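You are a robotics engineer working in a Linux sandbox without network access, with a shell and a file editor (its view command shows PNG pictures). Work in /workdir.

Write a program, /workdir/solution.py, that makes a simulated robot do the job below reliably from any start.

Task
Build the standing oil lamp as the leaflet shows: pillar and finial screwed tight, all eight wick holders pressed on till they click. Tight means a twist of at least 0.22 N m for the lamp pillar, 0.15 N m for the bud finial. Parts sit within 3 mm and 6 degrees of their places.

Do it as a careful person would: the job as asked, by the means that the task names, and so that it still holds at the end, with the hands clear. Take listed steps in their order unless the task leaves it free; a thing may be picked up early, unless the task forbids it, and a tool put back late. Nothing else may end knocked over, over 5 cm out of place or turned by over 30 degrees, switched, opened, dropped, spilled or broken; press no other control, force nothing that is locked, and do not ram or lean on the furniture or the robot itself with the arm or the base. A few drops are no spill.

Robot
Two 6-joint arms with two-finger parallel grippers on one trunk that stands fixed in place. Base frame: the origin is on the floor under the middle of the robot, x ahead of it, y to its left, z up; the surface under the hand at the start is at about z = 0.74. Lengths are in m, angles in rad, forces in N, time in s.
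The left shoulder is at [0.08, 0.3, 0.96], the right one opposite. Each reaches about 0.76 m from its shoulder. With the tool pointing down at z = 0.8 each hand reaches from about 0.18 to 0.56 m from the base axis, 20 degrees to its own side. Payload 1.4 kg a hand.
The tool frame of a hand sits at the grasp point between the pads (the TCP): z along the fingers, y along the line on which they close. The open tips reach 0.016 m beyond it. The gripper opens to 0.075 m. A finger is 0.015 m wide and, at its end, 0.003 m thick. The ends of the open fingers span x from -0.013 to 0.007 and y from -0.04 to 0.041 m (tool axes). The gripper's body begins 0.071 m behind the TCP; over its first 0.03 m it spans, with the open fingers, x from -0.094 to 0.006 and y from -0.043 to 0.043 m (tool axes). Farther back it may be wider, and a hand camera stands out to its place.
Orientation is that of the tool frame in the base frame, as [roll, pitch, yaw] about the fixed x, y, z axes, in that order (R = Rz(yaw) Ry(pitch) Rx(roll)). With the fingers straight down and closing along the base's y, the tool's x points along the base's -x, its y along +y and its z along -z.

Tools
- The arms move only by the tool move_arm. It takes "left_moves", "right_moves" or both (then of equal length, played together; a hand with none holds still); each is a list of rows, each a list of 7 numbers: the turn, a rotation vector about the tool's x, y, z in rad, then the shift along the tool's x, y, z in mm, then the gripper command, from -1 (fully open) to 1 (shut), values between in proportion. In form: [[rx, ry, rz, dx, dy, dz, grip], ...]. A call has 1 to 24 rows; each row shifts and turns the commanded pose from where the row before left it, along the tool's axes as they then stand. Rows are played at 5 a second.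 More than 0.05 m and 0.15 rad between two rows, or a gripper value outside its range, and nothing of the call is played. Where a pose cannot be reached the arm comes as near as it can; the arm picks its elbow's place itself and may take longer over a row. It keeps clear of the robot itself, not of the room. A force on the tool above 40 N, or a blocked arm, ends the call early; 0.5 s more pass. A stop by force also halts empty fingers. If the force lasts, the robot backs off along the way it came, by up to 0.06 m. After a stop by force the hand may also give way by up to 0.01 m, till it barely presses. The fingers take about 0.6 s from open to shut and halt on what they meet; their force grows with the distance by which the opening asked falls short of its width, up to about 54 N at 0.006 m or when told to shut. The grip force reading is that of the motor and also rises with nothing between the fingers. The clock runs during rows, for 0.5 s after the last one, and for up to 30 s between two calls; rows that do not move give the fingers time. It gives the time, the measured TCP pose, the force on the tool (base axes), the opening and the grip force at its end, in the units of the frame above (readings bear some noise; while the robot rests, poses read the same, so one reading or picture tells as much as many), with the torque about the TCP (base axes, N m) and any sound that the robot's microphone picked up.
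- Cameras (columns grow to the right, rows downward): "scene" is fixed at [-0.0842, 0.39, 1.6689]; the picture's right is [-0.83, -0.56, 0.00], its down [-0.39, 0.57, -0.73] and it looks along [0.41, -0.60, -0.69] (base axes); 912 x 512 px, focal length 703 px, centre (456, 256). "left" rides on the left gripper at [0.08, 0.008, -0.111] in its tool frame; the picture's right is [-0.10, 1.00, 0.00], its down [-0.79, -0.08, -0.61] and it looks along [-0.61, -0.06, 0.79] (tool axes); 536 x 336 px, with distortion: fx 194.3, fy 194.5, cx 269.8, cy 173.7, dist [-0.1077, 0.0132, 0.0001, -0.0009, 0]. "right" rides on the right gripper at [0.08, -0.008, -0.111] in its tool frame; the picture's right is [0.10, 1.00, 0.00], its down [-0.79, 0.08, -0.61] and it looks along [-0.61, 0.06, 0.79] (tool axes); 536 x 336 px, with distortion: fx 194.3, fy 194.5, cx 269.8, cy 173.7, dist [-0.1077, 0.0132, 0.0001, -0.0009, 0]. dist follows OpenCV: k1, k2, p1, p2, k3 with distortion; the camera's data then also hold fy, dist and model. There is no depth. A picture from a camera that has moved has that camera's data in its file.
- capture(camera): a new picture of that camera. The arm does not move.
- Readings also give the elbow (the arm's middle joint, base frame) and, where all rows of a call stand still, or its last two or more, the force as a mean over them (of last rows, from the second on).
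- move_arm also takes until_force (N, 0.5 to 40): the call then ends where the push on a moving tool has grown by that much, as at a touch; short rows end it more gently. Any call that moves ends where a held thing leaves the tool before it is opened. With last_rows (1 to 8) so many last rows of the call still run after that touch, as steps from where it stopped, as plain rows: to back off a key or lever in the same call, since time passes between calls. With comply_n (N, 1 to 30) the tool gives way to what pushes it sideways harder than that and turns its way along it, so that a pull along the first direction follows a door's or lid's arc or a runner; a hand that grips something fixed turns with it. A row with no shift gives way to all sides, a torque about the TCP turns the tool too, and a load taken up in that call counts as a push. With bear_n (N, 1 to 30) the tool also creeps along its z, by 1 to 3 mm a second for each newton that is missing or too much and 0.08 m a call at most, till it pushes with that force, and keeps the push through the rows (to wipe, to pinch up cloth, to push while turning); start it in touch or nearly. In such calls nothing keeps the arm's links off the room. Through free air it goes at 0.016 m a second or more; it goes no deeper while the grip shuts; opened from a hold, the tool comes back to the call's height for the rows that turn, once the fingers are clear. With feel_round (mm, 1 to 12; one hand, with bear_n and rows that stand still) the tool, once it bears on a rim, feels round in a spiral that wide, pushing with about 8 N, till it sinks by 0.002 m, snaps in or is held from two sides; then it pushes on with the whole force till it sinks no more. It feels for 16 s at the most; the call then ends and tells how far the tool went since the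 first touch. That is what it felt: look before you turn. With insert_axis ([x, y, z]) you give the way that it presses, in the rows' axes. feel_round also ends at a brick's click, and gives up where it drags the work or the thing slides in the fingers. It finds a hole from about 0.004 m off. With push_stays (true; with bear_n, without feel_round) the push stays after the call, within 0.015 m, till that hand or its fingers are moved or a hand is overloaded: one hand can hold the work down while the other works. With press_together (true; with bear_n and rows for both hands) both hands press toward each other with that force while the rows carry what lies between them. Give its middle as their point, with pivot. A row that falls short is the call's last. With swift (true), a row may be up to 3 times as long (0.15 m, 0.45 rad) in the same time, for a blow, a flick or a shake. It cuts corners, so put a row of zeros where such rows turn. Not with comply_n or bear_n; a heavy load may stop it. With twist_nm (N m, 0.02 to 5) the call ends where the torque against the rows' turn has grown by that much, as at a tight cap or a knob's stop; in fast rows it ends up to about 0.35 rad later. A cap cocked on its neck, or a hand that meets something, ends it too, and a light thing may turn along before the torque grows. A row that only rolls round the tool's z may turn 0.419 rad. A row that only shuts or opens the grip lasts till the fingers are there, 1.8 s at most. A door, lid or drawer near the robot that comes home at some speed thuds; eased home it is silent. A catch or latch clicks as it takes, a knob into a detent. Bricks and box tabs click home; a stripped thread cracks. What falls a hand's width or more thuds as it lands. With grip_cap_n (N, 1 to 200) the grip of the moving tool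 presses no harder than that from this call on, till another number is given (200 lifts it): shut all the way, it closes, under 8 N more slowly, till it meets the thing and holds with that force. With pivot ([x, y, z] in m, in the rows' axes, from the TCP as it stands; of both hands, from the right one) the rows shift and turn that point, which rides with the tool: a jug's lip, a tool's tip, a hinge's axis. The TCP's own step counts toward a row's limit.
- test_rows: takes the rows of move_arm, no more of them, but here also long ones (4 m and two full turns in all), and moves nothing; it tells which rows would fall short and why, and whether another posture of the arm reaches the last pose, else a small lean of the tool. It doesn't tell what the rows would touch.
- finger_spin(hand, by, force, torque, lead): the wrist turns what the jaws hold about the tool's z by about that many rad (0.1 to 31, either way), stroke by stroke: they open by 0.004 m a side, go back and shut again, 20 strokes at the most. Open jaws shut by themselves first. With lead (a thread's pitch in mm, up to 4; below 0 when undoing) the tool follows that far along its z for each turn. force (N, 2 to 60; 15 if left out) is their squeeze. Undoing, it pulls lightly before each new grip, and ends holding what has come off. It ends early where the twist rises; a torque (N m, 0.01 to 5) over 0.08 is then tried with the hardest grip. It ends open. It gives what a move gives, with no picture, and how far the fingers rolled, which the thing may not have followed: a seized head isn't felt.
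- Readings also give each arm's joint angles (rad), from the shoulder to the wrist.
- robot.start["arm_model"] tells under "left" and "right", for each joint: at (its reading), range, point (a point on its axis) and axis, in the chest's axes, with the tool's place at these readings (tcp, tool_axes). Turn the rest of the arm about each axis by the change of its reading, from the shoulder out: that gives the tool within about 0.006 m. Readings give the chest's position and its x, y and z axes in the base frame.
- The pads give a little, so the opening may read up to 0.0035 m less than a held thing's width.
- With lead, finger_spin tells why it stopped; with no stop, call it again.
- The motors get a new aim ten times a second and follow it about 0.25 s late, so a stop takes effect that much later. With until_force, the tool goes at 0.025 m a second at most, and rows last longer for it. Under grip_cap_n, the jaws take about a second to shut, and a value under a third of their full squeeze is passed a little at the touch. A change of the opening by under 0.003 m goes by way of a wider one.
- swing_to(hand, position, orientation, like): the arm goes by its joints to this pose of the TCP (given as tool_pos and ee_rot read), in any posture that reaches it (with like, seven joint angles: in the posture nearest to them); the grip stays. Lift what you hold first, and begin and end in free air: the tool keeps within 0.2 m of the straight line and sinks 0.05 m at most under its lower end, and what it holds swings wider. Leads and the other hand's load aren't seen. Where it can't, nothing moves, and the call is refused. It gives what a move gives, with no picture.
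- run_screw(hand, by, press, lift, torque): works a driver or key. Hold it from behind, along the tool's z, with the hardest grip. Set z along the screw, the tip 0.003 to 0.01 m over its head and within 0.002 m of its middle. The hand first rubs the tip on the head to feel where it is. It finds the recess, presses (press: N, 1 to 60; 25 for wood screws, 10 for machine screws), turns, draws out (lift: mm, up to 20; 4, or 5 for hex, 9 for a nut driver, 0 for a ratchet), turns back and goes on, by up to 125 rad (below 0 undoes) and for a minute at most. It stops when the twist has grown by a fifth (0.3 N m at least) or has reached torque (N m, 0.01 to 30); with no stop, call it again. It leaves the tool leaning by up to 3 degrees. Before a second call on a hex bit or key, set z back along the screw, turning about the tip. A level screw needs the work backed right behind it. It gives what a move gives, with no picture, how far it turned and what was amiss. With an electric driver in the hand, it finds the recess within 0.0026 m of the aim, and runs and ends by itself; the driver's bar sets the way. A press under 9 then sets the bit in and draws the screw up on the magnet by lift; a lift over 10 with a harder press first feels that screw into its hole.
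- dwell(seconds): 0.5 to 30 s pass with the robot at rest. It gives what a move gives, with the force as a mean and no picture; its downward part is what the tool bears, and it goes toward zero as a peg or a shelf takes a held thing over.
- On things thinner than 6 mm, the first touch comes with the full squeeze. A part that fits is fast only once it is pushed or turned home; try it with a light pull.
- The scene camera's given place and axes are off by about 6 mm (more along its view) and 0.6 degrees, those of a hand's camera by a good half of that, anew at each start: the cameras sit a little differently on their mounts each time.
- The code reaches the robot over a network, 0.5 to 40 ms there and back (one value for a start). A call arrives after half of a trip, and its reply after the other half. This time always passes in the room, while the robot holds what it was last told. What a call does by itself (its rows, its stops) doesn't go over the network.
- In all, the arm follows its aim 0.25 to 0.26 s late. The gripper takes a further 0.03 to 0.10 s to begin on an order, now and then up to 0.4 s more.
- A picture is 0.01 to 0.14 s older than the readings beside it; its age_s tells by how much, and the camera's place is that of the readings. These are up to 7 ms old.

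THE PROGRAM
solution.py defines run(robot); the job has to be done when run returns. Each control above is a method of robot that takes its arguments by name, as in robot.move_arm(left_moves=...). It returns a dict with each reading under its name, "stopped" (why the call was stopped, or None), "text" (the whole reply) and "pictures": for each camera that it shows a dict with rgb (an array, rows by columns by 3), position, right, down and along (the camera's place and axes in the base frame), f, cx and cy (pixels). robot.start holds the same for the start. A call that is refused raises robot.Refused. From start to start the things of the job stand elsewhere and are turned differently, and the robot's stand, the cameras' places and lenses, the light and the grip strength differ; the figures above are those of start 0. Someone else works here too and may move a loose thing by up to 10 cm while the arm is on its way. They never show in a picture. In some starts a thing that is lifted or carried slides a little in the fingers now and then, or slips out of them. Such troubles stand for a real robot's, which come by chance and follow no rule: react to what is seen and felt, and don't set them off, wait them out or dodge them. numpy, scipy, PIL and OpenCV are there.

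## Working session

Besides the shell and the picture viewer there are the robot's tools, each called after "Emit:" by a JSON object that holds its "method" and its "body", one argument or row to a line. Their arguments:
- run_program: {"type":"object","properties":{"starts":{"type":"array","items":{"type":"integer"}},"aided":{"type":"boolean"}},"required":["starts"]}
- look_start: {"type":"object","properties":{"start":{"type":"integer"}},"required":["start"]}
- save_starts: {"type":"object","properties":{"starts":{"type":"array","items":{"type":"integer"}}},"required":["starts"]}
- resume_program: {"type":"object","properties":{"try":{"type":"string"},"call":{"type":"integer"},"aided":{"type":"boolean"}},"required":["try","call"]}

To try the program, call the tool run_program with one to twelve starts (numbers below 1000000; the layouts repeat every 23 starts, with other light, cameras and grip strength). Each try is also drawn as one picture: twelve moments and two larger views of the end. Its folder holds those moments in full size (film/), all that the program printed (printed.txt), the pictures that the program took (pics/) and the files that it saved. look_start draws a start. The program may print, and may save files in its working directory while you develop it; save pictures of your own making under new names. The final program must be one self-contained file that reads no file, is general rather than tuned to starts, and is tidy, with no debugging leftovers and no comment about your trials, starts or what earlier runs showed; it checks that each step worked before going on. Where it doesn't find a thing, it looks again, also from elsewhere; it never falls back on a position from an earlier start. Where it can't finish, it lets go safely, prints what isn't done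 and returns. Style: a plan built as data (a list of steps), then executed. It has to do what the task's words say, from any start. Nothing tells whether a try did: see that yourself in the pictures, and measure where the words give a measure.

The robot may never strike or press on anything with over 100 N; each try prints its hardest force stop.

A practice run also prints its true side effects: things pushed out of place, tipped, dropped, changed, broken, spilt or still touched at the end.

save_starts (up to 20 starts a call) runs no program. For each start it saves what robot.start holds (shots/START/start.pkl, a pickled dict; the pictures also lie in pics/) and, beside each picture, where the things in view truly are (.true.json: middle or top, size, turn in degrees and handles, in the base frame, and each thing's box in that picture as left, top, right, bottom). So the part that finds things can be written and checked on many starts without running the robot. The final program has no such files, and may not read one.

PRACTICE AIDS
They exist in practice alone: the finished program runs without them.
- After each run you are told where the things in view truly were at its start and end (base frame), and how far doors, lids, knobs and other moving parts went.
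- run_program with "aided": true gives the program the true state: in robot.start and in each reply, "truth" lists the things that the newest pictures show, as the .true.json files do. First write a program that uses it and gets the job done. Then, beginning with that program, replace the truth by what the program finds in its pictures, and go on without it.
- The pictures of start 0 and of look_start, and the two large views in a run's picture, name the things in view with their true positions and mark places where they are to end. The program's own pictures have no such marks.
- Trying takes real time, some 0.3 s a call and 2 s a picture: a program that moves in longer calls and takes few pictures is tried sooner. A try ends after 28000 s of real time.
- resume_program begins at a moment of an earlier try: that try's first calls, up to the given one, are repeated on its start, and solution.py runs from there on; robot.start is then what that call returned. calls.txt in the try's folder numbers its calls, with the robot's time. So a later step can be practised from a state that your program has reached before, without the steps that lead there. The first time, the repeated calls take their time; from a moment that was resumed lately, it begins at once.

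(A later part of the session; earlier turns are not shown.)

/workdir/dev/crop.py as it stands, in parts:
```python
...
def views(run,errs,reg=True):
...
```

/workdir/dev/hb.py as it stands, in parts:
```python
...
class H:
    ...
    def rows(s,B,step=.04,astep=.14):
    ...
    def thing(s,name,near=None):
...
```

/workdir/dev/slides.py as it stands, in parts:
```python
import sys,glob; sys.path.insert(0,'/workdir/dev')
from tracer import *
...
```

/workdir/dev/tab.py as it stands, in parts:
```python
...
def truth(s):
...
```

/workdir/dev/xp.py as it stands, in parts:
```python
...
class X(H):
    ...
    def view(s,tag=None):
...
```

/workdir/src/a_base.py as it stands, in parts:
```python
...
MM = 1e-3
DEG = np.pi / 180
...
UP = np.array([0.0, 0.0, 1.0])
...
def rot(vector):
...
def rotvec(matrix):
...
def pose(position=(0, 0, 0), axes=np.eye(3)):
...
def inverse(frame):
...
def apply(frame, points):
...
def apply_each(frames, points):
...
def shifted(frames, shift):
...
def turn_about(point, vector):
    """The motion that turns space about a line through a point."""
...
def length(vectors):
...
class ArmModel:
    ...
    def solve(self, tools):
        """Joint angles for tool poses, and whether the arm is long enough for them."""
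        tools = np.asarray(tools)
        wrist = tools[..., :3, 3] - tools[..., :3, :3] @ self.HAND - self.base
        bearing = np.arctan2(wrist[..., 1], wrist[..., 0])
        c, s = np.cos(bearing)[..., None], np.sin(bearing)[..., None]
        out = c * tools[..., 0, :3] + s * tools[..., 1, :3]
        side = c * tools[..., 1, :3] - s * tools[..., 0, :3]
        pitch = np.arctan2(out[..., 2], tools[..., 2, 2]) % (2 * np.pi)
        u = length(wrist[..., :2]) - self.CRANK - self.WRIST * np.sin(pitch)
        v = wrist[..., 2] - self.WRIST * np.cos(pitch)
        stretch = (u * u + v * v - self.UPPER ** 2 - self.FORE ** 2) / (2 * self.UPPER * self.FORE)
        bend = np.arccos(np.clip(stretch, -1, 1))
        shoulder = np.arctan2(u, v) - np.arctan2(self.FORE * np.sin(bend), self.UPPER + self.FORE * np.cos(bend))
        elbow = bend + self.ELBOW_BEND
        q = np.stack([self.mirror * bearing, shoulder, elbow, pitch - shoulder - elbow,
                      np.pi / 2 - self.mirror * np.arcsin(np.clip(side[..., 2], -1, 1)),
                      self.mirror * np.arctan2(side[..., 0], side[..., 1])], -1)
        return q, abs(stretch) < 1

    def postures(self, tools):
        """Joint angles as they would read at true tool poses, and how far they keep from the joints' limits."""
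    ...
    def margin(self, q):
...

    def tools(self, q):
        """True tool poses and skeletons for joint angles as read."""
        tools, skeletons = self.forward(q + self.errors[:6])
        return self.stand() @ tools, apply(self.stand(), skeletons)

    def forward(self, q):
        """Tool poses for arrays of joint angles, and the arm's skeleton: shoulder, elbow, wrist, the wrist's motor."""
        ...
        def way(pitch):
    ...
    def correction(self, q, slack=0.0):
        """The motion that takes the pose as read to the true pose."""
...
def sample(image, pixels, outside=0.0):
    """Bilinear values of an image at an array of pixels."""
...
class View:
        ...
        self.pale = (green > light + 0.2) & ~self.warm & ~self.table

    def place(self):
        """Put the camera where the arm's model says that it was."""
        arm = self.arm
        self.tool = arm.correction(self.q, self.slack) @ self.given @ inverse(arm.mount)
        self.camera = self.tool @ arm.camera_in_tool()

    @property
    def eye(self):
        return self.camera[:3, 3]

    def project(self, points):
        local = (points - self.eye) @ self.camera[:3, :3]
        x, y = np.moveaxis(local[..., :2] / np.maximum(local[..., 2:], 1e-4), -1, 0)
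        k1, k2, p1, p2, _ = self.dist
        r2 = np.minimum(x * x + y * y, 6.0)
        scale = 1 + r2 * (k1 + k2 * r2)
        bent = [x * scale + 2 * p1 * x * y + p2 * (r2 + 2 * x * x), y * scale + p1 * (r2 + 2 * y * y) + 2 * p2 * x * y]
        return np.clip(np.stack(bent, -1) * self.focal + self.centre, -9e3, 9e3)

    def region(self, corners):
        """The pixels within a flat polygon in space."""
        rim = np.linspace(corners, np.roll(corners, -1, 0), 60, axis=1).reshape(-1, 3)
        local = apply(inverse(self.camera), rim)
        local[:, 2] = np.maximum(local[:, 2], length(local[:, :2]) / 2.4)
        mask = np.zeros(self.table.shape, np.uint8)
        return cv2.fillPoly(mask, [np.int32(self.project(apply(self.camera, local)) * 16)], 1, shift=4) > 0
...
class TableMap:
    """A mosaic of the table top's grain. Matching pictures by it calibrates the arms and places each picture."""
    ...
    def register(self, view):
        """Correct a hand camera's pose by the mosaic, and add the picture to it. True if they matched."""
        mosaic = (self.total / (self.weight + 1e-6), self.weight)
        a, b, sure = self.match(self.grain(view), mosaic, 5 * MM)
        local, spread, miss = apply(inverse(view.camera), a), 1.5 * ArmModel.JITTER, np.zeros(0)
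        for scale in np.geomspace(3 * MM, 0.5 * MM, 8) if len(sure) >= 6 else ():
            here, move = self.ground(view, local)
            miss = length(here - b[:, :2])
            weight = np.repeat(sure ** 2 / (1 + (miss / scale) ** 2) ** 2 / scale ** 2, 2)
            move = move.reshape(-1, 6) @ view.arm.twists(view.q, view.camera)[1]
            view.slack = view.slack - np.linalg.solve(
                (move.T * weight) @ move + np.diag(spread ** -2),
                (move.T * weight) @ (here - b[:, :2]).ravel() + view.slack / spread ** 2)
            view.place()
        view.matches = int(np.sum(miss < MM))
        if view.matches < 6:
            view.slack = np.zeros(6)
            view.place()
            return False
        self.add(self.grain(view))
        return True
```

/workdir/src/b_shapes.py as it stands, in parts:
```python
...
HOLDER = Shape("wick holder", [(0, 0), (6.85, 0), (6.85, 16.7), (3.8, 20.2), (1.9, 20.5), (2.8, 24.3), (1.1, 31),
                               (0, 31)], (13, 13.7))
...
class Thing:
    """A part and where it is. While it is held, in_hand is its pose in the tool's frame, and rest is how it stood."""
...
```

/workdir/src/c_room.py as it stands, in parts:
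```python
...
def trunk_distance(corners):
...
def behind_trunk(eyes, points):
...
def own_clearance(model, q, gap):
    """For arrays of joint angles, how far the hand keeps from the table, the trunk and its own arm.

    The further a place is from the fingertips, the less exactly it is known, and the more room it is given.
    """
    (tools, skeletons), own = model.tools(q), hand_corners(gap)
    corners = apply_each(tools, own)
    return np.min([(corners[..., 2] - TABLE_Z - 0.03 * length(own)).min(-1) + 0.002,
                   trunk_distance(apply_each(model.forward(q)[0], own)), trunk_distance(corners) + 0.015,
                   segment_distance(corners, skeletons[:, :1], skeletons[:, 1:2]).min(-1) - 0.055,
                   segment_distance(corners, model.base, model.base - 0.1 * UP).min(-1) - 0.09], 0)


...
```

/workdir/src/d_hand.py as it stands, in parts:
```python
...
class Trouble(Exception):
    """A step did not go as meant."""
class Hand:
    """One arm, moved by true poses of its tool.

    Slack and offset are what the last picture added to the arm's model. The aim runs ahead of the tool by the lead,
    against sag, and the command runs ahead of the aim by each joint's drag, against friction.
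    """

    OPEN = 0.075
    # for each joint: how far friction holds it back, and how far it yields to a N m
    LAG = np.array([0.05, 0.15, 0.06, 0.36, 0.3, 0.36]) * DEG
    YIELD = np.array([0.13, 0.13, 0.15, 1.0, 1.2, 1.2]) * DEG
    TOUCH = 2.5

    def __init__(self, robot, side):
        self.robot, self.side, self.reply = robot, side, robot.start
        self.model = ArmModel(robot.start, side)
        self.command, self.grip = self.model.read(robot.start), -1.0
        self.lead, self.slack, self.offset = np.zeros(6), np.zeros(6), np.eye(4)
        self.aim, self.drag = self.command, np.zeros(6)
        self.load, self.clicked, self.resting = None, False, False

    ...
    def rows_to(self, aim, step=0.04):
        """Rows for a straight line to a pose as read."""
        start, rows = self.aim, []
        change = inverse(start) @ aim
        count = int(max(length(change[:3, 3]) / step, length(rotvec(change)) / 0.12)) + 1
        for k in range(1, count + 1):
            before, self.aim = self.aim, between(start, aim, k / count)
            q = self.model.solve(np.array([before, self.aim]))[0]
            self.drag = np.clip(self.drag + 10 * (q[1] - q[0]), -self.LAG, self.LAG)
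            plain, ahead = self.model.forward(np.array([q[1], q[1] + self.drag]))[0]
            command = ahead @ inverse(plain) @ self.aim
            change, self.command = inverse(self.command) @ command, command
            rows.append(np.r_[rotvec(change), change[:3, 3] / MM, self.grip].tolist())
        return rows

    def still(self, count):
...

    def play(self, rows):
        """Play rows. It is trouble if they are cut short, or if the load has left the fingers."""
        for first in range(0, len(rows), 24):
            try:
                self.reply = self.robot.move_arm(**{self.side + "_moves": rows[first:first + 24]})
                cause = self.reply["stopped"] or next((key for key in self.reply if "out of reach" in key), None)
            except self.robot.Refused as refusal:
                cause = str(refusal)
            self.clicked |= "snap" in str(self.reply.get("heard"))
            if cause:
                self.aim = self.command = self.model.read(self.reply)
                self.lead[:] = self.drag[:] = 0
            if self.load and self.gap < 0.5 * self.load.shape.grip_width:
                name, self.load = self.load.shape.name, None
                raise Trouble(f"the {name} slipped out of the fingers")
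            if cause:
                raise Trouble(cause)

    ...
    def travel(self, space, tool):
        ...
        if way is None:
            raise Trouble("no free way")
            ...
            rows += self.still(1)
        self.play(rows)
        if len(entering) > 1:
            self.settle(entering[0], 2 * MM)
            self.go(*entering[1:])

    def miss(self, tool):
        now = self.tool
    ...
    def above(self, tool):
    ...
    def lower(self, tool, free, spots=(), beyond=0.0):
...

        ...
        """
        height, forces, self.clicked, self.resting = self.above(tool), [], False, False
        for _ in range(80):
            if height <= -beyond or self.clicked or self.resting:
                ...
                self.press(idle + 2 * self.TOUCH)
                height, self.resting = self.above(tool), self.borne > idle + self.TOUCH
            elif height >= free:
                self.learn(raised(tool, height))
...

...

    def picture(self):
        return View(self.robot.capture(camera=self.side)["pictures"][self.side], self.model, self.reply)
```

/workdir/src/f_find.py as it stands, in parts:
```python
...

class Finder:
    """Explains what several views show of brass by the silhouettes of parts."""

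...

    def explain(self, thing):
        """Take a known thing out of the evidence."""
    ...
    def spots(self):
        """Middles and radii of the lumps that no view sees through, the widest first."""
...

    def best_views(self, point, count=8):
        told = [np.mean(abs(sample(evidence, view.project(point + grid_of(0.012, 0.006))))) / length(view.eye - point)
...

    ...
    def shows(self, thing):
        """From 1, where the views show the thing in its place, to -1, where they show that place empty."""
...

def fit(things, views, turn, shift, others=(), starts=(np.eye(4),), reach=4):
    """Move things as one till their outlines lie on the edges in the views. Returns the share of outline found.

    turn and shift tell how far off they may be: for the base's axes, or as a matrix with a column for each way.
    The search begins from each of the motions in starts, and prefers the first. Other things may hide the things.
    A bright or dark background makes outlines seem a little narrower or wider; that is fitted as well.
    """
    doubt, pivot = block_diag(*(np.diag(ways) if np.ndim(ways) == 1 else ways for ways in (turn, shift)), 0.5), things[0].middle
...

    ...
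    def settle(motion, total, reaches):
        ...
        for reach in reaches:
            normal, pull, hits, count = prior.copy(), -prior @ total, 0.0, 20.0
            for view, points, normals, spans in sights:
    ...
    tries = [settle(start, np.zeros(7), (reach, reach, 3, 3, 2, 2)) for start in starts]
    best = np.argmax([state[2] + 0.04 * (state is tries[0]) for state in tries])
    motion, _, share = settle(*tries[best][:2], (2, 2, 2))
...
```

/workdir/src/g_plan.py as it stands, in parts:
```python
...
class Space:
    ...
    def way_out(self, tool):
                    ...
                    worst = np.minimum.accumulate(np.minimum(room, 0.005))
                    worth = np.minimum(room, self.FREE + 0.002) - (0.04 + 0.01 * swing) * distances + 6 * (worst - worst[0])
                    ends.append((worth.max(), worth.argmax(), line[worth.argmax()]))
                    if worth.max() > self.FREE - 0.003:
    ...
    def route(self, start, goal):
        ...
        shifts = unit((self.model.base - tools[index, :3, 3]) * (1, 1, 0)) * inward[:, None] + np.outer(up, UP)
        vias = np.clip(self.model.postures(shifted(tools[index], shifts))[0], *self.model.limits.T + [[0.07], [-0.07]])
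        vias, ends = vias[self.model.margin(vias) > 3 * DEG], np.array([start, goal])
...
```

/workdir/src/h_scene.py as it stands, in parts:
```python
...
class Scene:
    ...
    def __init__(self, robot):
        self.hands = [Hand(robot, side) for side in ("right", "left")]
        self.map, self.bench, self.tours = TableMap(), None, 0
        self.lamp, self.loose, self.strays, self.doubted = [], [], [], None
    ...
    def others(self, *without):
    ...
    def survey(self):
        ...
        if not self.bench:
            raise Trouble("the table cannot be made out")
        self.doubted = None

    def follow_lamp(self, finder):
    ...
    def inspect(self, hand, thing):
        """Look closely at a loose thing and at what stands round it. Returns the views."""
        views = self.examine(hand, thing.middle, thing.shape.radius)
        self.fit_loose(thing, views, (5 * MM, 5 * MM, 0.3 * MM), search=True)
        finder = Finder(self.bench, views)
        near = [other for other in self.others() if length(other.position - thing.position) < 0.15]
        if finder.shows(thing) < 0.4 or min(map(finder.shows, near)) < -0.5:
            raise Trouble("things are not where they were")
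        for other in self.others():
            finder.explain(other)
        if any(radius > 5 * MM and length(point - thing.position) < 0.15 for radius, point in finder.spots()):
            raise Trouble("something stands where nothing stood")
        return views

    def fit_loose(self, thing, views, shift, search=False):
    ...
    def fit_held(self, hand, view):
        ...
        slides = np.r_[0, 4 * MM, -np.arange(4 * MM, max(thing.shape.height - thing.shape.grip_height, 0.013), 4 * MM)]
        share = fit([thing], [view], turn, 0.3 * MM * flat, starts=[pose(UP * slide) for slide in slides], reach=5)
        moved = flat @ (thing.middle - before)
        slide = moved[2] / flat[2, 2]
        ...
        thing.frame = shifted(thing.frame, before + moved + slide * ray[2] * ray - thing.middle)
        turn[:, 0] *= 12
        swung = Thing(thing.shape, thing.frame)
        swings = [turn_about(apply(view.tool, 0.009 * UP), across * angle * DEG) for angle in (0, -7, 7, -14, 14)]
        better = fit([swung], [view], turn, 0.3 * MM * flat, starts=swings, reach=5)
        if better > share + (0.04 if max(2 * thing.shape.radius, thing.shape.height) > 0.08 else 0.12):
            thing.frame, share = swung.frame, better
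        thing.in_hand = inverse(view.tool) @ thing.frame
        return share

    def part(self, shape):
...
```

```bash
cd /workdir; sed -n 1,270p src/i_build.py
```

```text
from h_scene import *


# ---------------------------------------------------------------- taking parts up and putting them down

HOVER, PICK_ROOM, RELEASE_ROOM = 0.03, 0.01, 0.007


class Move:
    """The best way for a hand to take a thing to a place, given the costs of grasps there and here."""

    def __init__(self, hand, thing, grasps, here, there, place, turn_cost=0.0):
        spins = np.arange(len(Grasps.SPINS))
        total = here[:, :, None] + there[:, None] + (turn_cost + 0.0 * spins)[spins - spins[:, None]]
        kind, first, last = np.unravel_index(total.argmin(), total.shape)
        self.hand, self.thing, self.width, self.cost = hand, thing, grasps.width, total.min()
        self.grasp = turns(2, Grasps.SPINS[first]) @ grasps.kinds[kind]
        turn = turns(2, Grasps.SPINS[last]) @ grasps.leans[kind] @ turns(2, -Grasps.SPINS[first])
        self.end = None if place is None else place @ turn


def cheapest(moves):
    return min((move for move in moves if np.isfinite(move.cost)), key=lambda move: move.cost, default=None)


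class Handling(Scene):
    """Picking and placing on the table."""

    looker = None

    def pick_costs(self, hand, thing, grasps, frame=None, least=MM):
        frame = thing.frame if frame is None else frame
        space, tools = self.space(hand, grasps.width + PICK_ROOM, [thing]), grasps.tools(frame)
        blind = behind_trunk((raised(tools, HOVER) @ hand.model.mount)[..., :3, 3], frame[:3, 3])
        return grasps.cost[:, None] + 2 * blind + space.cost(tools, (0, HOVER), apply(frame, thing.shape.cloud), least)

    def free_spots(self, thing, hands):
        """Places on the table with room round them for a thing, the handiest for some hands first."""
        spots = np.column_stack(grid(np.arange(0.24, 0.6, 0.02), np.arange(-0.6, 0.61, 0.02), [TABLE_Z]))
        room = np.min([self.bench.open_top(spots), -inset(self.bench.board, Bench.BOARD, spots) + 0.02]
                      + [length((spots - other.position)[:, :2]) - other.shape.radius for other in self.others(thing)], 0)
        room -= thing.shape.radius
        reach = np.max([abs(length((spots - hand.model.base)[:, :2]) - 0.36) for hand in hands], 0)
        cost, found = reach - 1.5 * np.minimum(room, 0.08) + 0.05 * length(spots - thing.position), []
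        for k in np.argsort(cost):
            if room[k] > 0.02 and all(length(spots[k] - other) > 0.05 for other in found):
                found.append(spots[k])
        return [pose(spot) for spot in found[:10]]

    def relay(self, thing, onward=None, hands=()):
        """A move that stands a thing on a free spot, from which it can go onward."""
        grasps, found = Grasps(thing.shape, thing.upright), []
        for hand in self.hands:
            here = self.pick_costs(hand, thing, grasps)
            space = self.space(hand, grasps.width + RELEASE_ROOM, [thing])
            for spot in self.free_spots(thing, [hand, *hands]) if np.isfinite(here.min()) else ():
                there = space.cost(grasps.tools(spot, True), (0, HOVER)) + grasps.lean_cost[:, None]
                move = Move(hand, thing, grasps, here, there, spot)
                if onward and np.isfinite(move.cost):
                    move.cost += min(then.cost for then in onward(thing, spot))
                found.append(move)
                if move.cost < here.min() + 6:
                    break
        return cheapest(found)

    def grip(self, hand, tool, width):
        """Go down to a pose from just above it, and shut the fingers on something of this width."""
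        hand.settle(raised(tool, 0.8 * HOVER), 1.5 * MM)
        height = hand.lower(tool, 0.0, spots=[-2 * MM])
        if hand.resting and height > 3.5 * MM:
            raise Trouble("the fingers met something")
        if not hand.resting and length(hand.miss(tool)[3:]) > 1.5 * MM:
            hand.settle(tool, 1.5 * MM)
        hand.shut()
        if abs(hand.gap + MM - width) > 2.5 * MM:
            hand.open_to(width + PICK_ROOM)
            raise Trouble("the fingers did not close on the part")

    def pick(self, move):
        hand, thing = move.hand, move.thing
        hand.open_to(move.width + PICK_ROOM)
        self.travel(hand, raised(thing.frame @ move.grasp, HOVER))
        view = self.look(hand)
        if not behind_trunk(view.eye, thing.position) and self.fit_loose(thing, [view], np.full(3, 0.7 * MM)) < 0.25:
            raise Trouble(f"the {thing.shape.name} is not where it was")
        tool = thing.frame @ move.grasp
        self.grip(hand, tool, move.width)
        off = inverse(hand.tool) @ tool
        thing.in_hand = pose(off[:3, 3] * (1, 0, 1), rot(rotvec(off) * (0, 1, 0))) @ inverse(move.grasp)
        thing.rest = shifted(thing.frame, -self.bench.floor(thing.middle))
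        self.loose.remove(thing)
        hand.load = thing
        hand.go(raised(tool, HOVER))
        self.fit_held(hand, self.look(hand))

    def approach(self, hand, frame):
        """Bring the held part as near to a pose as there is free air, where a slide in the fingers does no harm."""
        self.travel(hand, self.space(hand).way_out(frame @ inverse(hand.load.in_hand))[-1])

    def release(self, hand):
        hand.relax()
        hand.open_to(hand.gap + MM + RELEASE_ROOM)

    def put_down(self, hand, end):
        thing = hand.load
        self.approach(hand, raised(end, HOVER))
        self.fit_held(hand, self.look(hand))
        tool = end @ inverse(thing.in_hand)
        self.travel(hand, raised(tool, HOVER))
        hand.settle(raised(tool, 0.8 * HOVER), 2 * MM)
        height = hand.lower(tool, 6 * MM, spots=[0.0], beyond=0.01)
        frame = hand.tool @ thing.in_hand
        self.release(hand)
        if frame[2, 2] > 0.8:
            frame = pose(self.bench.floor(frame[:3, 3]), rot(UP * heading(frame[:, 0])))
        thing.frame = frame
        self.loose.append(thing)
        hand.go(raised(hand.tool, HOVER))
        if height > 6 * MM:
            raise Trouble(f"the {thing.shape.name} came down on something")

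    def set_aside(self, hand):
        """Put the held part down on a free spot, as it stood or lay before, so that it is easy to take up again."""
        thing = hand.load
        grasps = Grasps(thing.shape, thing.rest[2, 2] > 0.9)
        ends = np.vstack([spot @ turns(2, Grasps.SPINS) @ thing.rest for spot in self.free_spots(thing, [hand])])
        costs = self.space(hand, hand.gap + RELEASE_ROOM).cost(ends @ inverse(thing.in_hand), (4 * MM, HOVER))
        self.put_down(hand, min(ends[np.argsort(costs)[:8]], key=lambda end: np.min(
            self.pick_costs(hand, thing, grasps, end) + grasps.lean_cost[:, None])))

    def fetch(self, shape, onward, hands):
        """Take up a part of this shape so that it can go onward, by way of a free spot if need be."""
        inspected = None
        for _ in range(8):
            things = [thing for thing in self.loose if thing.shape is shape]
            if not things:
                raise Trouble(f"no {shape.name} is to be seen")
            things.sort(key=lambda thing: (thing is not inspected, not thing.upright, min(
                length(thing.position - hand.model.base) for hand in hands)))
            move, direct = self.next_move(things, onward, hands)
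            if (move.thing, move.hand) != (inspected, self.looker):
                inspected, self.looker = move.thing, move.hand
                self.inspect(move.hand, move.thing)
                continue
            self.pick(move)
            if direct:
                return move
            if move.end is None:
                self.set_aside(move.hand)
            else:
                self.put_down(move.hand, move.end)
            self.looker = None
        raise Trouble(f"the {shape.name} cannot be brought within reach")

    def next_move(self, things, onward, hands):
        """The easiest move for one of some things, and whether it takes the thing all the way."""
        found = []
        for thing in things:
            direct = cheapest(onward(thing, thing.frame)) if thing.upright else None
            relay = None if direct and direct.cost < 8 else self.relay(thing, onward, hands)
            if relay:
                relay.cost += 2
            found += [(move, move is direct) for move in (direct, relay) if move]
            if any(move.cost < 12 for move, _ in found):
                break
        return min(found, key=lambda entry: entry[0].cost) if found else (self.any_move(things), False)

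    def any_move(self, things):
        """A move without an end, which only takes one of some things out of a tight spot, brushing it if need be."""
        grasps = {thing: Grasps(thing.shape, thing.upright) for thing in things}
        costs = {(hand, thing): self.pick_costs(hand, thing, grasps[thing], least=-4 * MM)
                 for hand in self.hands for thing in things}
        move = cheapest(Move(hand, thing, grasps[thing], cost, cost, None) for (hand, thing), cost in costs.items())
        if not move:
            raise Trouble(f"the {things[0].shape.name} cannot be grasped")
        return move


# ---------------------------------------------------------------- building the lamp

def runs(space, tools, cost):
    """For each grasp, through how many further spins it can be turned clockwise."""
    q = space.model.postures(tools)[0]
    step = (cost < 6) & np.roll(cost < 6, 1, 1) & (abs(q - np.roll(q, 1, 1)).max(-1) < 35 * DEG)
    return np.cumprod([np.roll(step, k, 1) for k in range(15)], 0).sum(0)


def interpolate(place, places, rows):
    return np.array([np.interp(place, places, column) for column in np.transpose(rows)])


class Builder(Handling):
    """The steps of the plan."""

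    PITCH, OVER_TIP = 1.25 * MM, 0.014
    # away from the arm's base, where the joints' friction takes up most of the way, and across
    RUBS = np.array([(0, 2, 0), (0, -4, 0), (-5, 1, 0), (-2, 2, 0), (7, -1, 0), (3, -2, 0), (0, 0, 0)]) * MM

    def onward(self, shape, place, lift, turn_cost=0.0, turning=False):
        """How parts can go to a place on the lamp: the hands that reach it, and a function that rates the moves."""
        grasps, costs = Grasps(shape), {}
        for hand in self.hands:
            space, tools = self.space(hand, grasps.width + RELEASE_ROOM), grasps.tools(place)
            cost = np.full(tools.shape[:2], np.inf)
            cost[grasps.firm] = space.cost(tools[grasps.firm], (0, lift / 2, lift))
            if turning:
                cost += 1.5 * np.maximum(6 - runs(space, tools, cost), 0)
            if np.isfinite(cost.min()):
                costs[hand] = cost

        def moves(thing, frame):
            return [Move(hand, thing, grasps, self.pick_costs(hand, thing, grasps, frame), cost, place, turn_cost)
                    for hand, cost in costs.items()]

        return moves, costs

    def join(self, part, frame):
        part.frame, part.in_hand = frame, None
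        self.lamp.append(part)
        self.unused.remove(part.shape)

    def look_at_lamp(self, hand):
        view = self.look(hand)
        if hand.load:
            self.fit_held(hand, view)
        if self.fit_lamp([view], held=[hand.load] if hand.load else []) < 0.2:
            raise Trouble("the lamp is not where it was")
        hand.offset = view.offset
        view.tool, view.camera = view.offset @ view.tool, view.offset @ view.camera
        return view

    def find_foot(self):
        self.survey()
        foot = next((thing for thing in self.loose if thing.shape is FOOT), None)
        if not foot:
            raise Trouble("the foot is not to be seen")
        self.inspect(min(self.hands, key=lambda hand: length(foot.position - hand.model.base)), foot)
        self.loose.remove(foot)
        self.join(foot, pose(self.bench.floor(foot.position)))

    def seat(self, height, yaw):
        return pose(self.lamp[0].position + height * UP, rot(UP * yaw))

    def pecks(self, hand, place, rim, rubs=(), first_aside=0.0):
        """Lower the held part over a rod or pin, again and again, each time where its hole is then likeliest to be.

        place is a function, since the part's place may shift with each look at the lamp; the tip of the rod is rim
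        above it. Each time the tool's pose for that place is given out, with the height at which the hand ended.
        """
        part, offsets = hand.load, grid_of(8 * MM, 0.5 * MM)
        belief = np.exp(-0.5 * length(offsets / (3 * MM, 1.2 * MM, 1)) ** 2) + 0.03 * np.exp(-length(offsets) / (4 * MM))
        catches = length(offsets - offsets[:, None]) < 1.3 * MM
        self.approach(hand, raised(place(), rim + self.OVER_TIP))
        self.look_at_lamp(hand)
        self.travel(hand, raised(place() @ inverse(part.in_hand), rim + self.OVER_TIP))
        for k in range(16):
            if k % 3 == 1 or k == 0:
                view = self.look_at_lamp(hand)
                axes = rot(UP * heading(part.position - view.eye))
            aim = place() @ inverse(part.in_hand)
            aside = first_aside * aim[:3, 1] * (k == 0)
            tool = shifted(aim, axes @ offsets[np.argmax(catches @ belief)] + aside)
            hand.settle(raised(tool, rim + 0.01))
            height, tried = hand.lower(tool, rim + 3 * MM, spots=[rim, 0.0], beyond=6 * MM), [hand.tool]
            for rub in rubs if height > rim - 8 * MM and not aside.any() else ():
                hand.press(6, rot(UP * heading(part.position - hand.model.base)) @ rub)
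                tried.append(hand.tool)
                if hand.above(tool) < height - 2.5 * MM:
                    tool = shifted(tool, hand.miss(tool)[3:] * (-1, -1, 0))
                    height = hand.lower(tool, np.inf, spots=[0.0], beyond=6 * MM)
```

```bash
cd /workdir; sed -n 270,520p src/i_build.py; head -20 /tmp/edit1.py
```

```text
                    height = hand.lower(tool, np.inf, spots=[0.0], beyond=6 * MM)
                    break
            yield tool, height
            spots = (np.array(tried) - aim)[:, :3, 3] @ axes * (1, 1, 0)
            belief[length(offsets - spots[:, None]).min(0) < 1.3 * MM] *= 0.15
            hand.go(raised(tool, max(height, rim) + self.OVER_TIP))
        raise Trouble(f"the {part.shape.name} does not go on")

    def bring(self, shape, height, turning=False):
        """Take up a part for the rod. Returns the hand, a function for the part's place, and the rod's tip above it."""
        rod = self.part(PILLAR if PILLAR not in self.unused else FOOT)
        rim = rod.position[2] + rod.shape.height - TABLE_Z - height
        aligned = shape is THREE_DISH
        turn_cost = np.where(np.arange(len(Grasps.SPINS)) % 2 * aligned, np.inf, 0.0)
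        reference = self.part(FIVE_DISH if aligned else FOOT)
        moves, costs = self.onward(shape, self.seat(height, reference.yaw), rim + self.OVER_TIP, turn_cost, turning)
        if not costs:
            raise Trouble("no hand reaches the lamp")
        move = self.fetch(shape, moves, list(costs))
        yaw = heading(move.end[:, 0]) - reference.yaw
        return move.hand, lambda: self.seat(height, yaw + reference.yaw), rim

    def slide_on(self, shape, height):
        """Slide a part down the rod till it rests on the one below."""
        if shape not in self.unused:
            return
        hand, place, rim = self.bring(shape, height)
        for tool, ended in self.pecks(hand, place, rim, self.RUBS):
            for force in (8, 12):
                if 5 * MM < ended < rim - 8 * MM:
                    hand.press(force)
                    ended = hand.lower(tool, np.inf, spots=[0.0], beyond=6 * MM)
            if ended < 5 * MM:
                return self.leave_on(hand, place())

    def start_thread(self, shape, height):
        """Set a part on the rod's thread, at this height, and turn it a little way in."""
        hand, place, rim = self.bring(shape, height, turning=True)
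        touches = [-np.inf]
        for tool, _ in self.pecks(hand, place, rim, self.RUBS, first_aside=7 * MM):
            touches.append(hand.model.read(hand.reply)[2, 3])
            if touches[-1] < max(touches) - 2.3 * MM:
                break
        part, tool = hand.load, raised(hand.tool, -1.5 * MM)
        axis = (tool @ part.in_hand)[:3, 3]
        arc = np.array([turn_about(axis, -UP * angle) @ tool for angle in np.arange(1, 13) * 7.5 * DEG])
        free = self.space(hand, hand.gap).room_at(arc) > 2 * MM
        hand.go(*arc[:np.cumprod(free).sum()])
        self.leave_on(hand, place())

    def leave_on(self, hand, frame):
        """Let go of the held part on the lamp, back off, and see that it sits there."""
        part = hand.load
        self.release(hand)
        self.join(part, frame)
        self.doubted = part
        self.check_seat(hand, part)
        self.doubted = None

    def check_seat(self, hand, part):
        def sits(views):
            seen = Thing(part.shape, part.frame)
            share = fit([seen], views, (0, 0, 0), (0, 0, 3 * MM), self.others(part))
            return share > 0.25 and abs(seen.position[2] - part.position[2]) < 2.5 * MM

        hand.go(*self.space(hand).way_out(hand.tool)[1:])
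        if not sits([self.look_at_lamp(hand)]):
            views = self.examine(hand, part.middle, part.shape.radius)
            self.fit_lamp(views)
            if not sits(views):
                raise Trouble(f"the {part.shape.name} is not seen in its place")

    def press_holder(self, shape, number):
        """Press a holder on a free pin of a dish, the furthest that a hand can serve."""
        dish = self.part(shape)
        for _ in range(4):
            taken = [part.position for part in self.on_dish(dish)]
            if len(taken) > number:
                return
            pins = [pin for pin in shape.pins if length(apply(dish.frame, pin) - taken).min() > 0.01]
            base = min((hand.model.base for hand in self.hands), key=lambda base: length(base - dish.position))
            pins.sort(key=lambda pin: -length(apply(dish.frame, pin) - base))
            for pin in pins:
                moves, costs = self.onward(HOLDER, pose(apply(dish.frame, pin)), 0.01 + self.OVER_TIP)
                if costs and min(cost.min() for cost in costs.values()) < 5:
                    return self.press_on(self.fetch(HOLDER, moves, list(costs)), dish, pin)
            away = wrap(heading(base - dish.position) - heading(apply(dish.frame, pins[-1]) - dish.position))
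            self.turn_dish(dish, np.sign(away) * 48 * DEG)
        raise Trouble("no hand reaches the pin")

    def press_on(self, move, dish, pin):
        hand = move.hand

        def place():
            return pose(apply(dish.frame, pin), move.end[:3, :3])

        for _ in self.pecks(hand, place, 6 * MM):
            for force in (9, 12, 15):
                hand.press(force)
                if hand.clicked:
                    return self.leave_on(hand, place())

    def turn_dish(self, dish, angle):
        """Turn a dish on the rod by one of its holders."""
        grasps, group, found = Grasps(HOLDER), self.on_dish(dish), []
        turn = turn_about(dish.position, UP * angle)
        for hand in self.hands:
            space = self.space(hand, grasps.width + PICK_ROOM, group)
            for holder in group[1:]:
                tools = grasps.tools(holder.frame)
                cost = self.pick_costs(hand, holder, grasps) + space.cost(turn @ tools, (0, HOVER))
                cost[~grasps.firm] = np.inf
                found.append((cost.min(), hand, holder, inverse(holder.frame) @ tools.reshape(-1, 4, 4)[cost.argmin()]))
        cost, hand, holder, grasp = min(found, key=lambda entry: entry[0], default=(np.inf,) * 4)
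        if not np.isfinite(cost):
            raise Trouble(f"the {dish.shape.name} cannot be turned")
        goal = dish.yaw + angle
        hand.open_to(grasps.width + PICK_ROOM)
        self.travel(hand, raised(holder.frame @ grasp, HOVER))
        self.look_at_lamp(hand)
        self.grip(hand, holder.frame @ grasp, grasps.width)
        angle, tool = wrap(goal - dish.yaw), hand.tool
        arc = [turn_about(dish.position, UP * part) for part in np.linspace(0, angle, int(abs(angle) / 0.1) + 2)[1:]]
        hand.go(*(turn @ tool for turn in arc))
        for part in group:
            part.frame = arc[-1] @ part.frame
        self.release(hand)
        hand.go(raised(hand.tool, HOVER))
        self.look_at_lamp(hand)

    def beak_offset(self):
        """How far the upper dish must turn to have a beak over one of the lower dish."""
        upper, lower = self.part(THREE_DISH), self.part(FIVE_DISH)
        hand = min(self.hands, key=lambda hand: length(upper.position - hand.model.base))
        self.fit_lamp(self.examine(hand, (upper.position + lower.position) / 2, FIVE_DISH.radius))
        return wrap(lower.yaw - upper.yaw, 24 * DEG)

    def align_dishes(self):
        for _ in range(5):
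            offset = self.beak_offset()
            if abs(offset) < 2.5 * DEG:
                return
            self.turn_dish(self.part(THREE_DISH), offset)
        raise Trouble("the beaks are not in line")

    def stroke(self, part, grip, height):
        """The hand, the grasp and the angle of the best stroke for screwing a part down to a height."""
        grasps, found = Grasps(part.shape, grip=grip), []
        tools = grasps.tools(pose(part.position))[grasps.firm]
        for hand in self.hands:
            space = self.space(hand, grasps.width + RELEASE_ROOM, [part])
            cost = space.cost(tools, (TABLE_Z + height - part.position[2], 3 * MM), part.points)
            count = runs(space, tools, cost)
            for kind, spin in np.argwhere(count > 0):
                for steps in range(1, count[kind, spin] + 1):
                    worst = cost[kind, spin - np.arange(steps + 1)].max()
                    found.append((worst + 0.3 * grasps.cost[kind] + 20 / steps, hand, tools[kind, spin], steps))
        if not found:
            raise Trouble(f"the {part.shape.name} cannot be turned")
        _, hand, tool, steps = min(found, key=lambda entry: entry[0])
        return hand, shifted(tool, -part.position), steps * Grasps.SPINS[1]

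    def screw_on(self, shape, height, thread, grip, torque):
        """Screw a part on, stroke by stroke, till the twist exceeds that of an empty stroke by the torque."""
        if shape in self.unused:
            self.start_thread(shape, height + thread)
        part = self.part(shape)
        hand, grasp, span = self.stroke(part, grip, height)
        angles, leads, idle = np.arange(0, span + DEG, 12 * DEG), [], []

        def tool(angle):
            return shifted(turns(2, -angle) @ grasp, part.position)

        def swing(*stops):
            hand.go(*map(tool, stops), leads=[interpolate(angle, angles, leads) for angle in stops])

        hand.open_to(grip[1] + RELEASE_ROOM)
        self.travel(hand, tool(0))
        self.look_at_lamp(hand)
        hand.settle(tool(0))
        for angle in angles:
            hand.go(tool(angle))
            hand.learn(tool(angle))
            leads.append(hand.lead.copy())
            idle.append(hand.twist)
        angle, idle, twists = span, ndimage.median_filter(idle, 5), [0.0]
        for _ in range(int(8 * 2 * np.pi / span)):
            swing(*np.linspace(angle, 0, int(angle / 0.14) + 2)[1:])
            self.look_at_lamp(hand)
            hand.settle(tool(0), MM)
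            leads[:] = np.array(leads) + np.outer(np.exp(-angles / 0.5), hand.lead - leads[0])
            hand.shut()
            if abs(hand.gap + MM - grip[1]) > 3 * MM:
                hand.open_to(grip[1] + PICK_ROOM)
                raise Trouble(f"the fingers did not close on the {shape.name}")
            angle, snug, twists = 0.0, min(twists[-2:]) > 0.6 * torque, [0.0, 0.0]
            while angle < span - DEG and min(twists[-2:]) < torque:
                loose = part.position[2] - TABLE_Z - height > 0.6 * self.PITCH
                step = min((4 if snug or twists[-1] > 0.5 * torque else 48 if loose else 16) * DEG, span - angle)
                part.frame = raised(part.frame, -min(self.PITCH * step / (2 * np.pi), part.position[2] - TABLE_Z - height))
                swing(*np.linspace(angle, angle + step, int(step / 0.14) + 2)[1:])
                angle += step
                twists.append(hand.twist - np.interp(angle, angles, idle))
            self.release(hand)
            if min(twists[-2:]) >= torque:
                part.frame = self.seat(height, part.yaw)
                return self.check_seat(hand, part)
        raise Trouble(f"the {shape.name} does not come tight")

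    def park_hands(self):
        for hand in self.hands:
            self.park(hand)

    def let_go(self):
        """Put whatever is held on the table, and take the hands out of the way."""
        for hand in self.hands:
            if hand.load:
                bottom = (hand.tool @ hand.load.in_hand)[:3, 3]
                tops = [part.points[:, 2].max() for part in self.lamp if length((part.position - bottom)[:2]) < 0.01]
                if max(tops, default=0.0) > bottom[2]:
                    hand.go(raised(hand.tool, max(tops) - bottom[2] + self.OVER_TIP))
                self.set_aside(hand)
            elif hand.grip > 0:
                hand.open_to(hand.gap + PICK_ROOM)
        self.park_hands()


# ---------------------------------------------------------------- the plan

MARGIN, ATTEMPTS = 1.5, 5
PLAN = [
    ("find the foot", Builder.find_foot),
    ("slide the drip plate on", Builder.slide_on, DRIP_PLATE, 0.032),
    ("slide the knop on", Builder.slide_on, KNOP, 0.056),
    ("slide the ribbed ring on", Builder.slide_on, RING, 0.086),
    ("screw the pillar tight", Builder.screw_on, PILLAR, 0.104, 5 * MM, (0.0386, 0.0344), 0.22 * MARGIN),
    ("slide the five-beaked dish on", Builder.slide_on, FIVE_DISH, 0.144),
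    *[(f"press holder {k} on the five-beaked dish", Builder.press_holder, FIVE_DISH, k) for k in range(1, 6)],
    ("slide the baluster on", Builder.slide_on, BALUSTER, 0.168),
    ("slide the three-beaked dish on", Builder.slide_on, THREE_DISH, 0.2),
    *[(f"press holder {k} on the three-beaked dish", Builder.press_holder, THREE_DISH, k) for k in range(1, 4)],
    ("bring the beaks in line", Builder.align_dishes),
    ("screw the finial tight", Builder.screw_on, FINIAL, 0.222, 6 * MM, (0.025, 0.026), 0.15 * MARGIN),
    ("take the hands away", Builder.park_hands),
]
import re
def sub(path, old, new):
    s=open(path).read(); assert s.count(old)==1,(path,old,s.count(old)); open(path,'w').write(s.replace(old,new))
sub('src/c_room.py','''def trunk_distance(corners):
    beyond = np.stack([corners[..., 0] - 0.165, abs(corners[..., 1]) - 0.45, abs(corners[..., 2] - 0.83) - 0.05], -1)
    return beyond.max(-1).min(-1)
''','''TRUNK_MIDDLE, TRUNK_SIZE = np.array([0.0, 0.0, 0.83]), np.array([0.33, 0.9, 0.1])


def trunk_distance(corners):
    return (abs(corners - TRUNK_MIDDLE) - TRUNK_SIZE / 2).max(-1).min(-1)


def behind_trunk(eyes, points):
    return trunk_distance(np.linspace(eyes, points, 24, axis=-2)) < 0.003
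''')
sub('src/e_bench.py','''            edge, edge + across, np.vstack([edge[:2], edge[1::-1] + across]))]
''','''            edge, edge + across, np.vstack([edge[:2], edge[1::-1] + across]))]
        self.faces.append(TRUNK_MIDDLE + rectangle(TRUNK_SIZE[:2], TRUNK_SIZE[2] / 2))
''')
```

```bash
cd /workdir; cp -r src src_024; cat > dev/ed.py <<'EOF'
def sub(path, old, new):
    s=open('/workdir/'+path).read(); assert s.count(old)==1,(path,old,s.count(old)); open('/workdir/'+path,'w').write(s.replace(old,new))
EOF
cat > /tmp/e2.py <<'EOF'
import sys; sys.path.insert(0,'/workdir/dev')
from ed import sub
sub('src/a_base.py','bend = np.arccos(np.clip(stretch, -1, 1))','bend = np.arccos(np.clip(stretch, -1, np.cos(3 * DEG)))')
sub('src/c_room.py','''                   trunk_distance(apply_each(model.forward(q)[0], own)), trunk_distance(corners) + 0.015,
''','''                   trunk_distance(apply_each(model.forward(q)[0], own)) - 0.007, trunk_distance(corners) + 0.015,
''')
sub('src/c_room.py','TABLE_Z - 0.03 * length(own)','TABLE_Z - 0.018 * length(own)')
sub('src/d_hand.py','''    against sag, and the command runs ahead of the aim by each joint's drag, against friction.
''','''    against sag, and the command runs ahead of the aim by each joint's drag, against friction. The robot does not
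    tell its command, so that is reckoned from the rows, and checked by where free moves end.
''')
sub('src/d_hand.py','''        self.aim, self.drag = self.command, np.zeros(6)
''','''        self.aim, self.drag, self.checks = self.command, np.zeros(6), 0
''')
sub('src/d_hand.py','''    @property
    def q(self):
        return self.model.solve(self.model.read(self.reply))[0]

    @property
    def tool(self):
        return self.offset @ self.model.correction(self.q, self.slack) @ self.model.read(self.reply)
''','''    @property
    def read(self):
        return self.model.read(self.reply)

    @property
    def q(self):
        return self.model.solve(self.read)[0]

    @property
    def tool(self):
        return self.offset @ self.model.correction(self.q, self.slack) @ self.read
''')
sub('src/d_hand.py','''        """Rows for a straight line to a pose as read."""
''','''        """Rows for a straight line to a pose as read, as far as it can be reached, rounded as the robot takes them."""
''')
sub('src/d_hand.py','''            plain, ahead = self.model.forward(np.array([q[1], q[1] + self.drag]))[0]
            command = ahead @ inverse(plain) @ self.aim
            change, self.command = inverse(self.command) @ command, command
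            rows.append(np.r_[rotvec(change), change[:3, 3] / MM, self.grip].tolist())
        return rows
''','''            change = inverse(self.command) @ self.model.forward(self.model.within(q[1] + self.drag, 0.3 * DEG))[0]
            turn, shift = np.round(rotvec(change) / DEG, 2) * DEG, np.round(change[:3, 3] / MM, 1)
            self.command = self.command @ pose(shift * MM, rot(turn))
            rows.append([*turn.tolist(), *shift.tolist(), self.grip])
        return rows
''')
sub('src/a_base.py','''    def tools(self, q):
''','''    def within(self, q, margin):
        return np.clip(q, self.limits[:, 0] + margin, self.limits[:, 1] - margin)

    def tools(self, q):
''')
sub('src/g_plan.py','''np.clip(self.model.postures(shifted(tools[index], shifts))[0], *self.model.limits.T + [[0.07], [-0.07]])''','''self.model.within(self.model.postures(shifted(tools[index], shifts))[0], 4 * DEG)''')
sub('src/d_hand.py','''                self.reply = self.robot.move_arm(**{self.side + "_moves": rows[first:first + 24]})
                cause''','''                self.send(rows[first:first + 24])
                cause''')
sub('src/d_hand.py','''            self.clicked |= "snap" in str(self.reply.get("heard"))
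            if cause:
                self.aim = self.command = self.model.read(self.reply)
                self.lead[:] = self.drag[:] = 0
''','''            if cause:
                self.rest()
                self.aim = self.command = self.read
                self.lead[:] = self.drag[:] = self.checks = 0
''')
sub('src/d_hand.py','''    def play(self, rows):
''','''    def send(self, rows):
        self.reply = self.robot.move_arm(**{self.side + "_moves": rows})
        self.clicked |= "snap" in str(self.reply.get("heard"))

    def rest(self):
        """Wait till the arm has come to rest."""
        for _ in range(8):
            before = self.read
            self.send(self.still(1))
            if length(self.read[:3, 3] - before[:3, 3]) < 0.5 * MM:
                break

    def play(self, rows):
''')
sub('src/d_hand.py','''        self.play(rows)
        if len(entering) > 1:
''','''        self.play(rows)
        if not self.load and self.model.margin(self.q) > 15 * DEG and length((self.read - self.aim)[:3, 3]) < 0.012:
            self.checks = min(self.checks + 1, 9)
            self.command = shifted(self.command, (self.read - self.aim)[:3, 3] / (self.checks + 1))
        if len(entering) > 1:
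''')
sub('src/d_hand.py','''        height, forces, self.clicked, self.resting = self.above(tool), [], False, False
''','''        height, forces, touches, self.clicked, self.resting = self.above(tool), [], [], False, False
''')
sub('src/d_hand.py','''                height, self.resting = self.above(tool), self.borne > idle + self.TOUCH
''','''                height = self.above(tool)
                stalled = sum(abs(height - touch) < 0.7 * MM for touch in touches) >= 2
                self.resting = stalled or self.borne > idle + self.TOUCH
                touches.append(height)
''')
sub('src/d_hand.py','''    def picture(self):
''','''    def picture(self):
        self.rest()
''')
sub('src/i_build.py','touches.append(hand.model.read(hand.reply)[2, 3])','touches.append(hand.read[2, 3])')
# way out: keep the elbow bent
sub('src/g_plan.py','''                    worth = np.minimum(room, self.FREE + 0.002) - (0.04 + 0.01 * swing) * distances + 6 * (worst - worst[0])
''','''                    strain = 0.012 * np.exp(-np.maximum(self.model.postures(line)[1], 0) / (6 * DEG))
                    worth = np.minimum(room, self.FREE + 0.002) + 6 * (worst - worst[0]) - strain
                    worth -= (0.04 + 0.01 * swing) * distances
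''')
# fit: prior on the share, loyalty
sub('src/f_find.py','starts=(np.eye(4),), reach=4):','starts=(np.eye(4),), reach=4, lead=0.04):')
sub('src/f_find.py','''    """Move things as one till their outlines lie on the edges in the views. Returns the share of outline found.

    turn and shift tell how far off they may be: for the base's axes, or as a matrix with a column for each way.
    The search begins from each of the motions in starts, and prefers the first. Other things may hide the things.
''','''    """Move things as one till their outlines lie on the edges in the views.

    Returns the share of the outline that was found; it tends to UNSEEN where little of the things is in sight.
    turn and shift tell how far off they may be: for the base's axes, or as a matrix with a column for each way.
    The search begins from each of the motions in starts; the first has a lead. Other things may hide the things.
''')
sub('src/f_find.py','-prior @ total, 0.0, 20.0','-prior @ total, 20 * UNSEEN, 20.0')
sub('src/f_find.py','state[2] + 0.04 * (state is tries[0])','state[2] + lead * (state is tries[0])')
sub('src/f_find.py','''class Finder:
''','''UNSEEN = 0.3


class Finder:
''')
sub('src/i_build.py','''if not behind_trunk(view.eye, thing.position) and self.fit_loose(thing, [view], np.full(3, 0.7 * MM)) < 0.25:''','''if not behind_trunk(view.eye, thing.position) and self.fit_loose(thing, [view], np.full(3, 0.7 * MM)) < 0.28:''')
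sub('src/i_build.py','return share > 0.25 and','return share > UNSEEN + 0.01 and')
sub('src/h_scene.py','''        share = fit([thing], [view], turn, 0.3 * MM * flat, starts=[pose(UP * slide) for slide in slides], reach=5)
''','''        large = max(2 * thing.shape.radius, thing.shape.height) > 0.08
        lead, starts = 0.04 if large else 0.12, [pose(UP * slide) for slide in slides]
        share = fit([thing], [view], turn, 0.3 * MM * flat, self.lamp, starts, 5, lead)
''')
sub('src/h_scene.py','''        turn[:, 0] *= 12
        swung = Thing(thing.shape, thing.frame)
        swings = [turn_about(apply(view.tool, 0.009 * UP), across * angle * DEG) for angle in (0, -7, 7, -14, 14)]
        better = fit([swung], [view], turn, 0.3 * MM * flat, starts=swings, reach=5)
        if better > share + (0.04 if max(2 * thing.shape.radius, thing.shape.height) > 0.08 else 0.12):
            thing.frame, share = swung.frame, better
        thing.in_hand = inverse(view.tool) @ thing.frame
        return share
''','''        if thing.shape is not HOLDER:
            swung = Thing(thing.shape, thing.frame)
            starts = [turn_about(apply(view.tool, 0.009 * UP), across * angle * DEG) for angle in (0, -7, 7, -14, 14)]
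            if fit([swung], [view], turn * (12, 1, 1), 0.3 * MM * flat, self.lamp, starts, 5) > share + lead:
                thing.frame = swung.frame
        thing.in_hand = inverse(view.tool) @ thing.frame
''')
sub('src/h_scene.py','''        """Look closely at a loose thing and at what stands round it. Returns the views."""
''','''        """Look closely at a loose thing and, unless all has just been surveyed, at what stands round it."""
''')
sub('src/h_scene.py','''        near = [other for other in self.others() if length(other.position - thing.position) < 0.15]
        if finder.shows(thing) < 0.4 or min(map(finder.shows, near)) < -0.5:
            raise Trouble("things are not where they were")
        for other in self.others():
            finder.explain(other)
        if any(radius > 5 * MM and length(point - thing.position) < 0.15 for radius, point in finder.spots()):
            raise Trouble("something stands where nothing stood")
        return views
''','''        if finder.shows(thing) < 0.4:
            raise Trouble(f"the {thing.shape.name} is not where it was")
        if self.surveyed:
            return
        if any(finder.shows(other) < -0.5 for other in self.others() if length(other.position - thing.position) < 0.15):
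            raise Trouble("things are not where they were")
        for other in self.others():
            finder.explain(other)
        for radius, point in finder.spots():
            if radius > 5 * MM and length(point - thing.position) < 0.12 and finder.filled(point + 0.009 * UP):
                raise Trouble("something stands where nothing stood")
''')
sub('src/f_find.py','''    def best_views(''','''    def filled(self, point):
        """Whether all views show a part at a point."""
        return all(sample(evidence, view.project(point)).max() > 0 for view, evidence in zip(self.views, self.evidence))

    def best_views(''')
sub('src/h_scene.py','self.map, self.bench, self.tours = TableMap(), None, 0','self.map, self.bench, self.tours, self.surveyed = TableMap(), None, 0, False')
sub('src/h_scene.py','''            raise Trouble("the table cannot be made out")
        self.doubted = None
''','''            raise Trouble("the table cannot be made out")
        self.doubted, self.surveyed = None, True
''')
sub('src/i_build.py','''        hand.load = thing
''','''        hand.load, self.surveyed = thing, False
''')
sub('src/i_build.py','for k in range(16):','for k in range(10):')
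sub('src/a_base.py','''        view.matches = int(np.sum(miss < MM))
        if view.matches < 6:
''','''        if np.sum(miss < MM) < 6:
''')
EOF
python /tmp/e2.py; cat dev/tab.py; ls shots | tr '\n' ' '; ls runs | tr '\n' ' '; ls runs/024_start4 | head -50 | tr '\n' ' '; python - <<'EOF'
import sys; sys.path.insert(0,'/workdir/dev')
from tab import truth
for t in truth(2): 
    if 'holder' in t['name']: print(t)
EOF
```

```text
import json,pickle,numpy as np
def truth(s):
    T={}
    for c in ('scene','right','left'):
        for t in json.load(open(f'shots/{s}/pics/000_{c}.true.json'))['things']:
            T[(t['name'],tuple(t['centre']))]=t
    return list(T.values())
if __name__=='__main__':
  for s in range(23):
    d=pickle.load(open(f'shots/{s}/start.pkl','rb'))
    T=truth(s)
    f=[t for t in T if t['name']=='oil lamp foot'][0]
    dl=[np.hypot(t['centre'][0]-.06,t['centre'][1]-.3) for t in T]; dr=[np.hypot(t['centre'][0]-.06,t['centre'][1]+.3) for t in T]
    print(s,'foot',f['centre'],f['yaw'],'n',len(T),'wicks',sum(t['name']=='wick holder' for t in T),'tilted',[(t['name'][:4],t['tilt']) for t in T if t['tilt']],'footdist L %.2f R %.2f'%(np.hypot(f['centre'][0]-.06,f['centre'][1]-.3),np.hypot(f['centre'][0]-.06,f['centre'][1]+.3)),'maxR %.2f minR %.2f maxL %.2f maxbest %.2f'%(max(dr),min(dr),max(dl),max(np.minimum(dl,dr))), 'cam',np.round(d['pictures']['scene']['position'],2),d['pictures']['scene']['f'], d['chest position'])
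  print(set(t['name'] for s in range(23) for t in truth(s)))
0 1 10 11 12 13 14 15 16 17 18 19 2 20 21 22 3 4 5 6 7 8 9 002_start1 004_start0 005_start0 005_start8 006_start0 006_start8 007_start0 008_start0 009_start0 010_start0 011_start0 012_start0 012_start5 013_start1 013_start10 013_start13 013_start15 013_start2 013_start5 013_start7 013_start9 014_start1 014_start2 014_start20 014_start4 015_start19 016_start0 017_start0 018_start1 018_start13 018_start15 018_start19 018_start2 018_start4 018_start7 018_start9 019_start7 019_start9 020_start0 021_start1 021_start7 022_start7 023_start7 024_start1 024_start13 024_start15 024_start19 024_start2 024_start4 024_start7 024_start9 025_start0 026_start0 027_start13 calls.txt ck1.pkl ck2.pkl ck3.pkl ck4.pkl ck5.pkl ck6.pkl ck7.pkl ck8.pkl fail.pkl film film.png joints.txt log.txt moves.txt ov pics printed.txt solution.py truth0.pkl truth1.pkl truth2.pkl truth3.pkl truth4.pkl truth5.pkl truth6.pkl truth7.pkl truth8.pkl {'name': 'wick holder', 'centre': [0.227, -0.152, 0.755], 'size': [0.014, 0.014, 0.031], 'yaw': 77.0, 'tilt': 0, 'foot_top_z': [0.74, 0.771], 'box': [200, 65, 212, 77]}
{'name': 'wick holder', 'centre': [0.216, -0.39, 0.755], 'size': [0.014, 0.014, 0.031], 'yaw': 96.0, 'tilt': 0, 'foot_top_z': [0.74, 0.771], 'box': [74, 87, 90, 100]}
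{'name': 'wick holder', 'centre': [0.328, -0.463, 0.747], 'size': [0.014, 0.014, 0.031], 'yaw': 178.0, 'tilt': 90, 'foot_top_z': [0.737, 0.757], 'box': [87, 145, 100, 152]}
{'name': 'wick holder', 'centre': [0.257, -0.182, 0.755], 'size': [0.014, 0.014, 0.031], 'yaw': -151.0, 'tilt': 0, 'foot_top_z': [0.74, 0.771], 'box': [189, 86, 201, 99]}
{'name': 'wick holder', 'centre': [0.295, -0.157, 0.755], 'size': [0.014, 0.014, 0.031], 'yaw': 63.0, 'tilt': 0, 'foot_top_z': [0.74, 0.771], 'box': [211, 106, 221, 118]}
{'name': 'wick holder', 'centre': [0.382, -0.535, 0.755], 'size': [0.014, 0.014, 0.031], 'yaw': -140.0, 'tilt': 0, 'foot_top_z': [0.74, 0.771], 'box': [78, 168, 90, 179]}
{'name': 'wick holder', 'centre': [0.23, -0.378, 0.747], 'size': [0.014, 0.014, 0.031], 'yaw': 75.0, 'tilt': 90, 'foot_top_z': [0.739, 0.755], 'box': [89, 90, 102, 109]}
```

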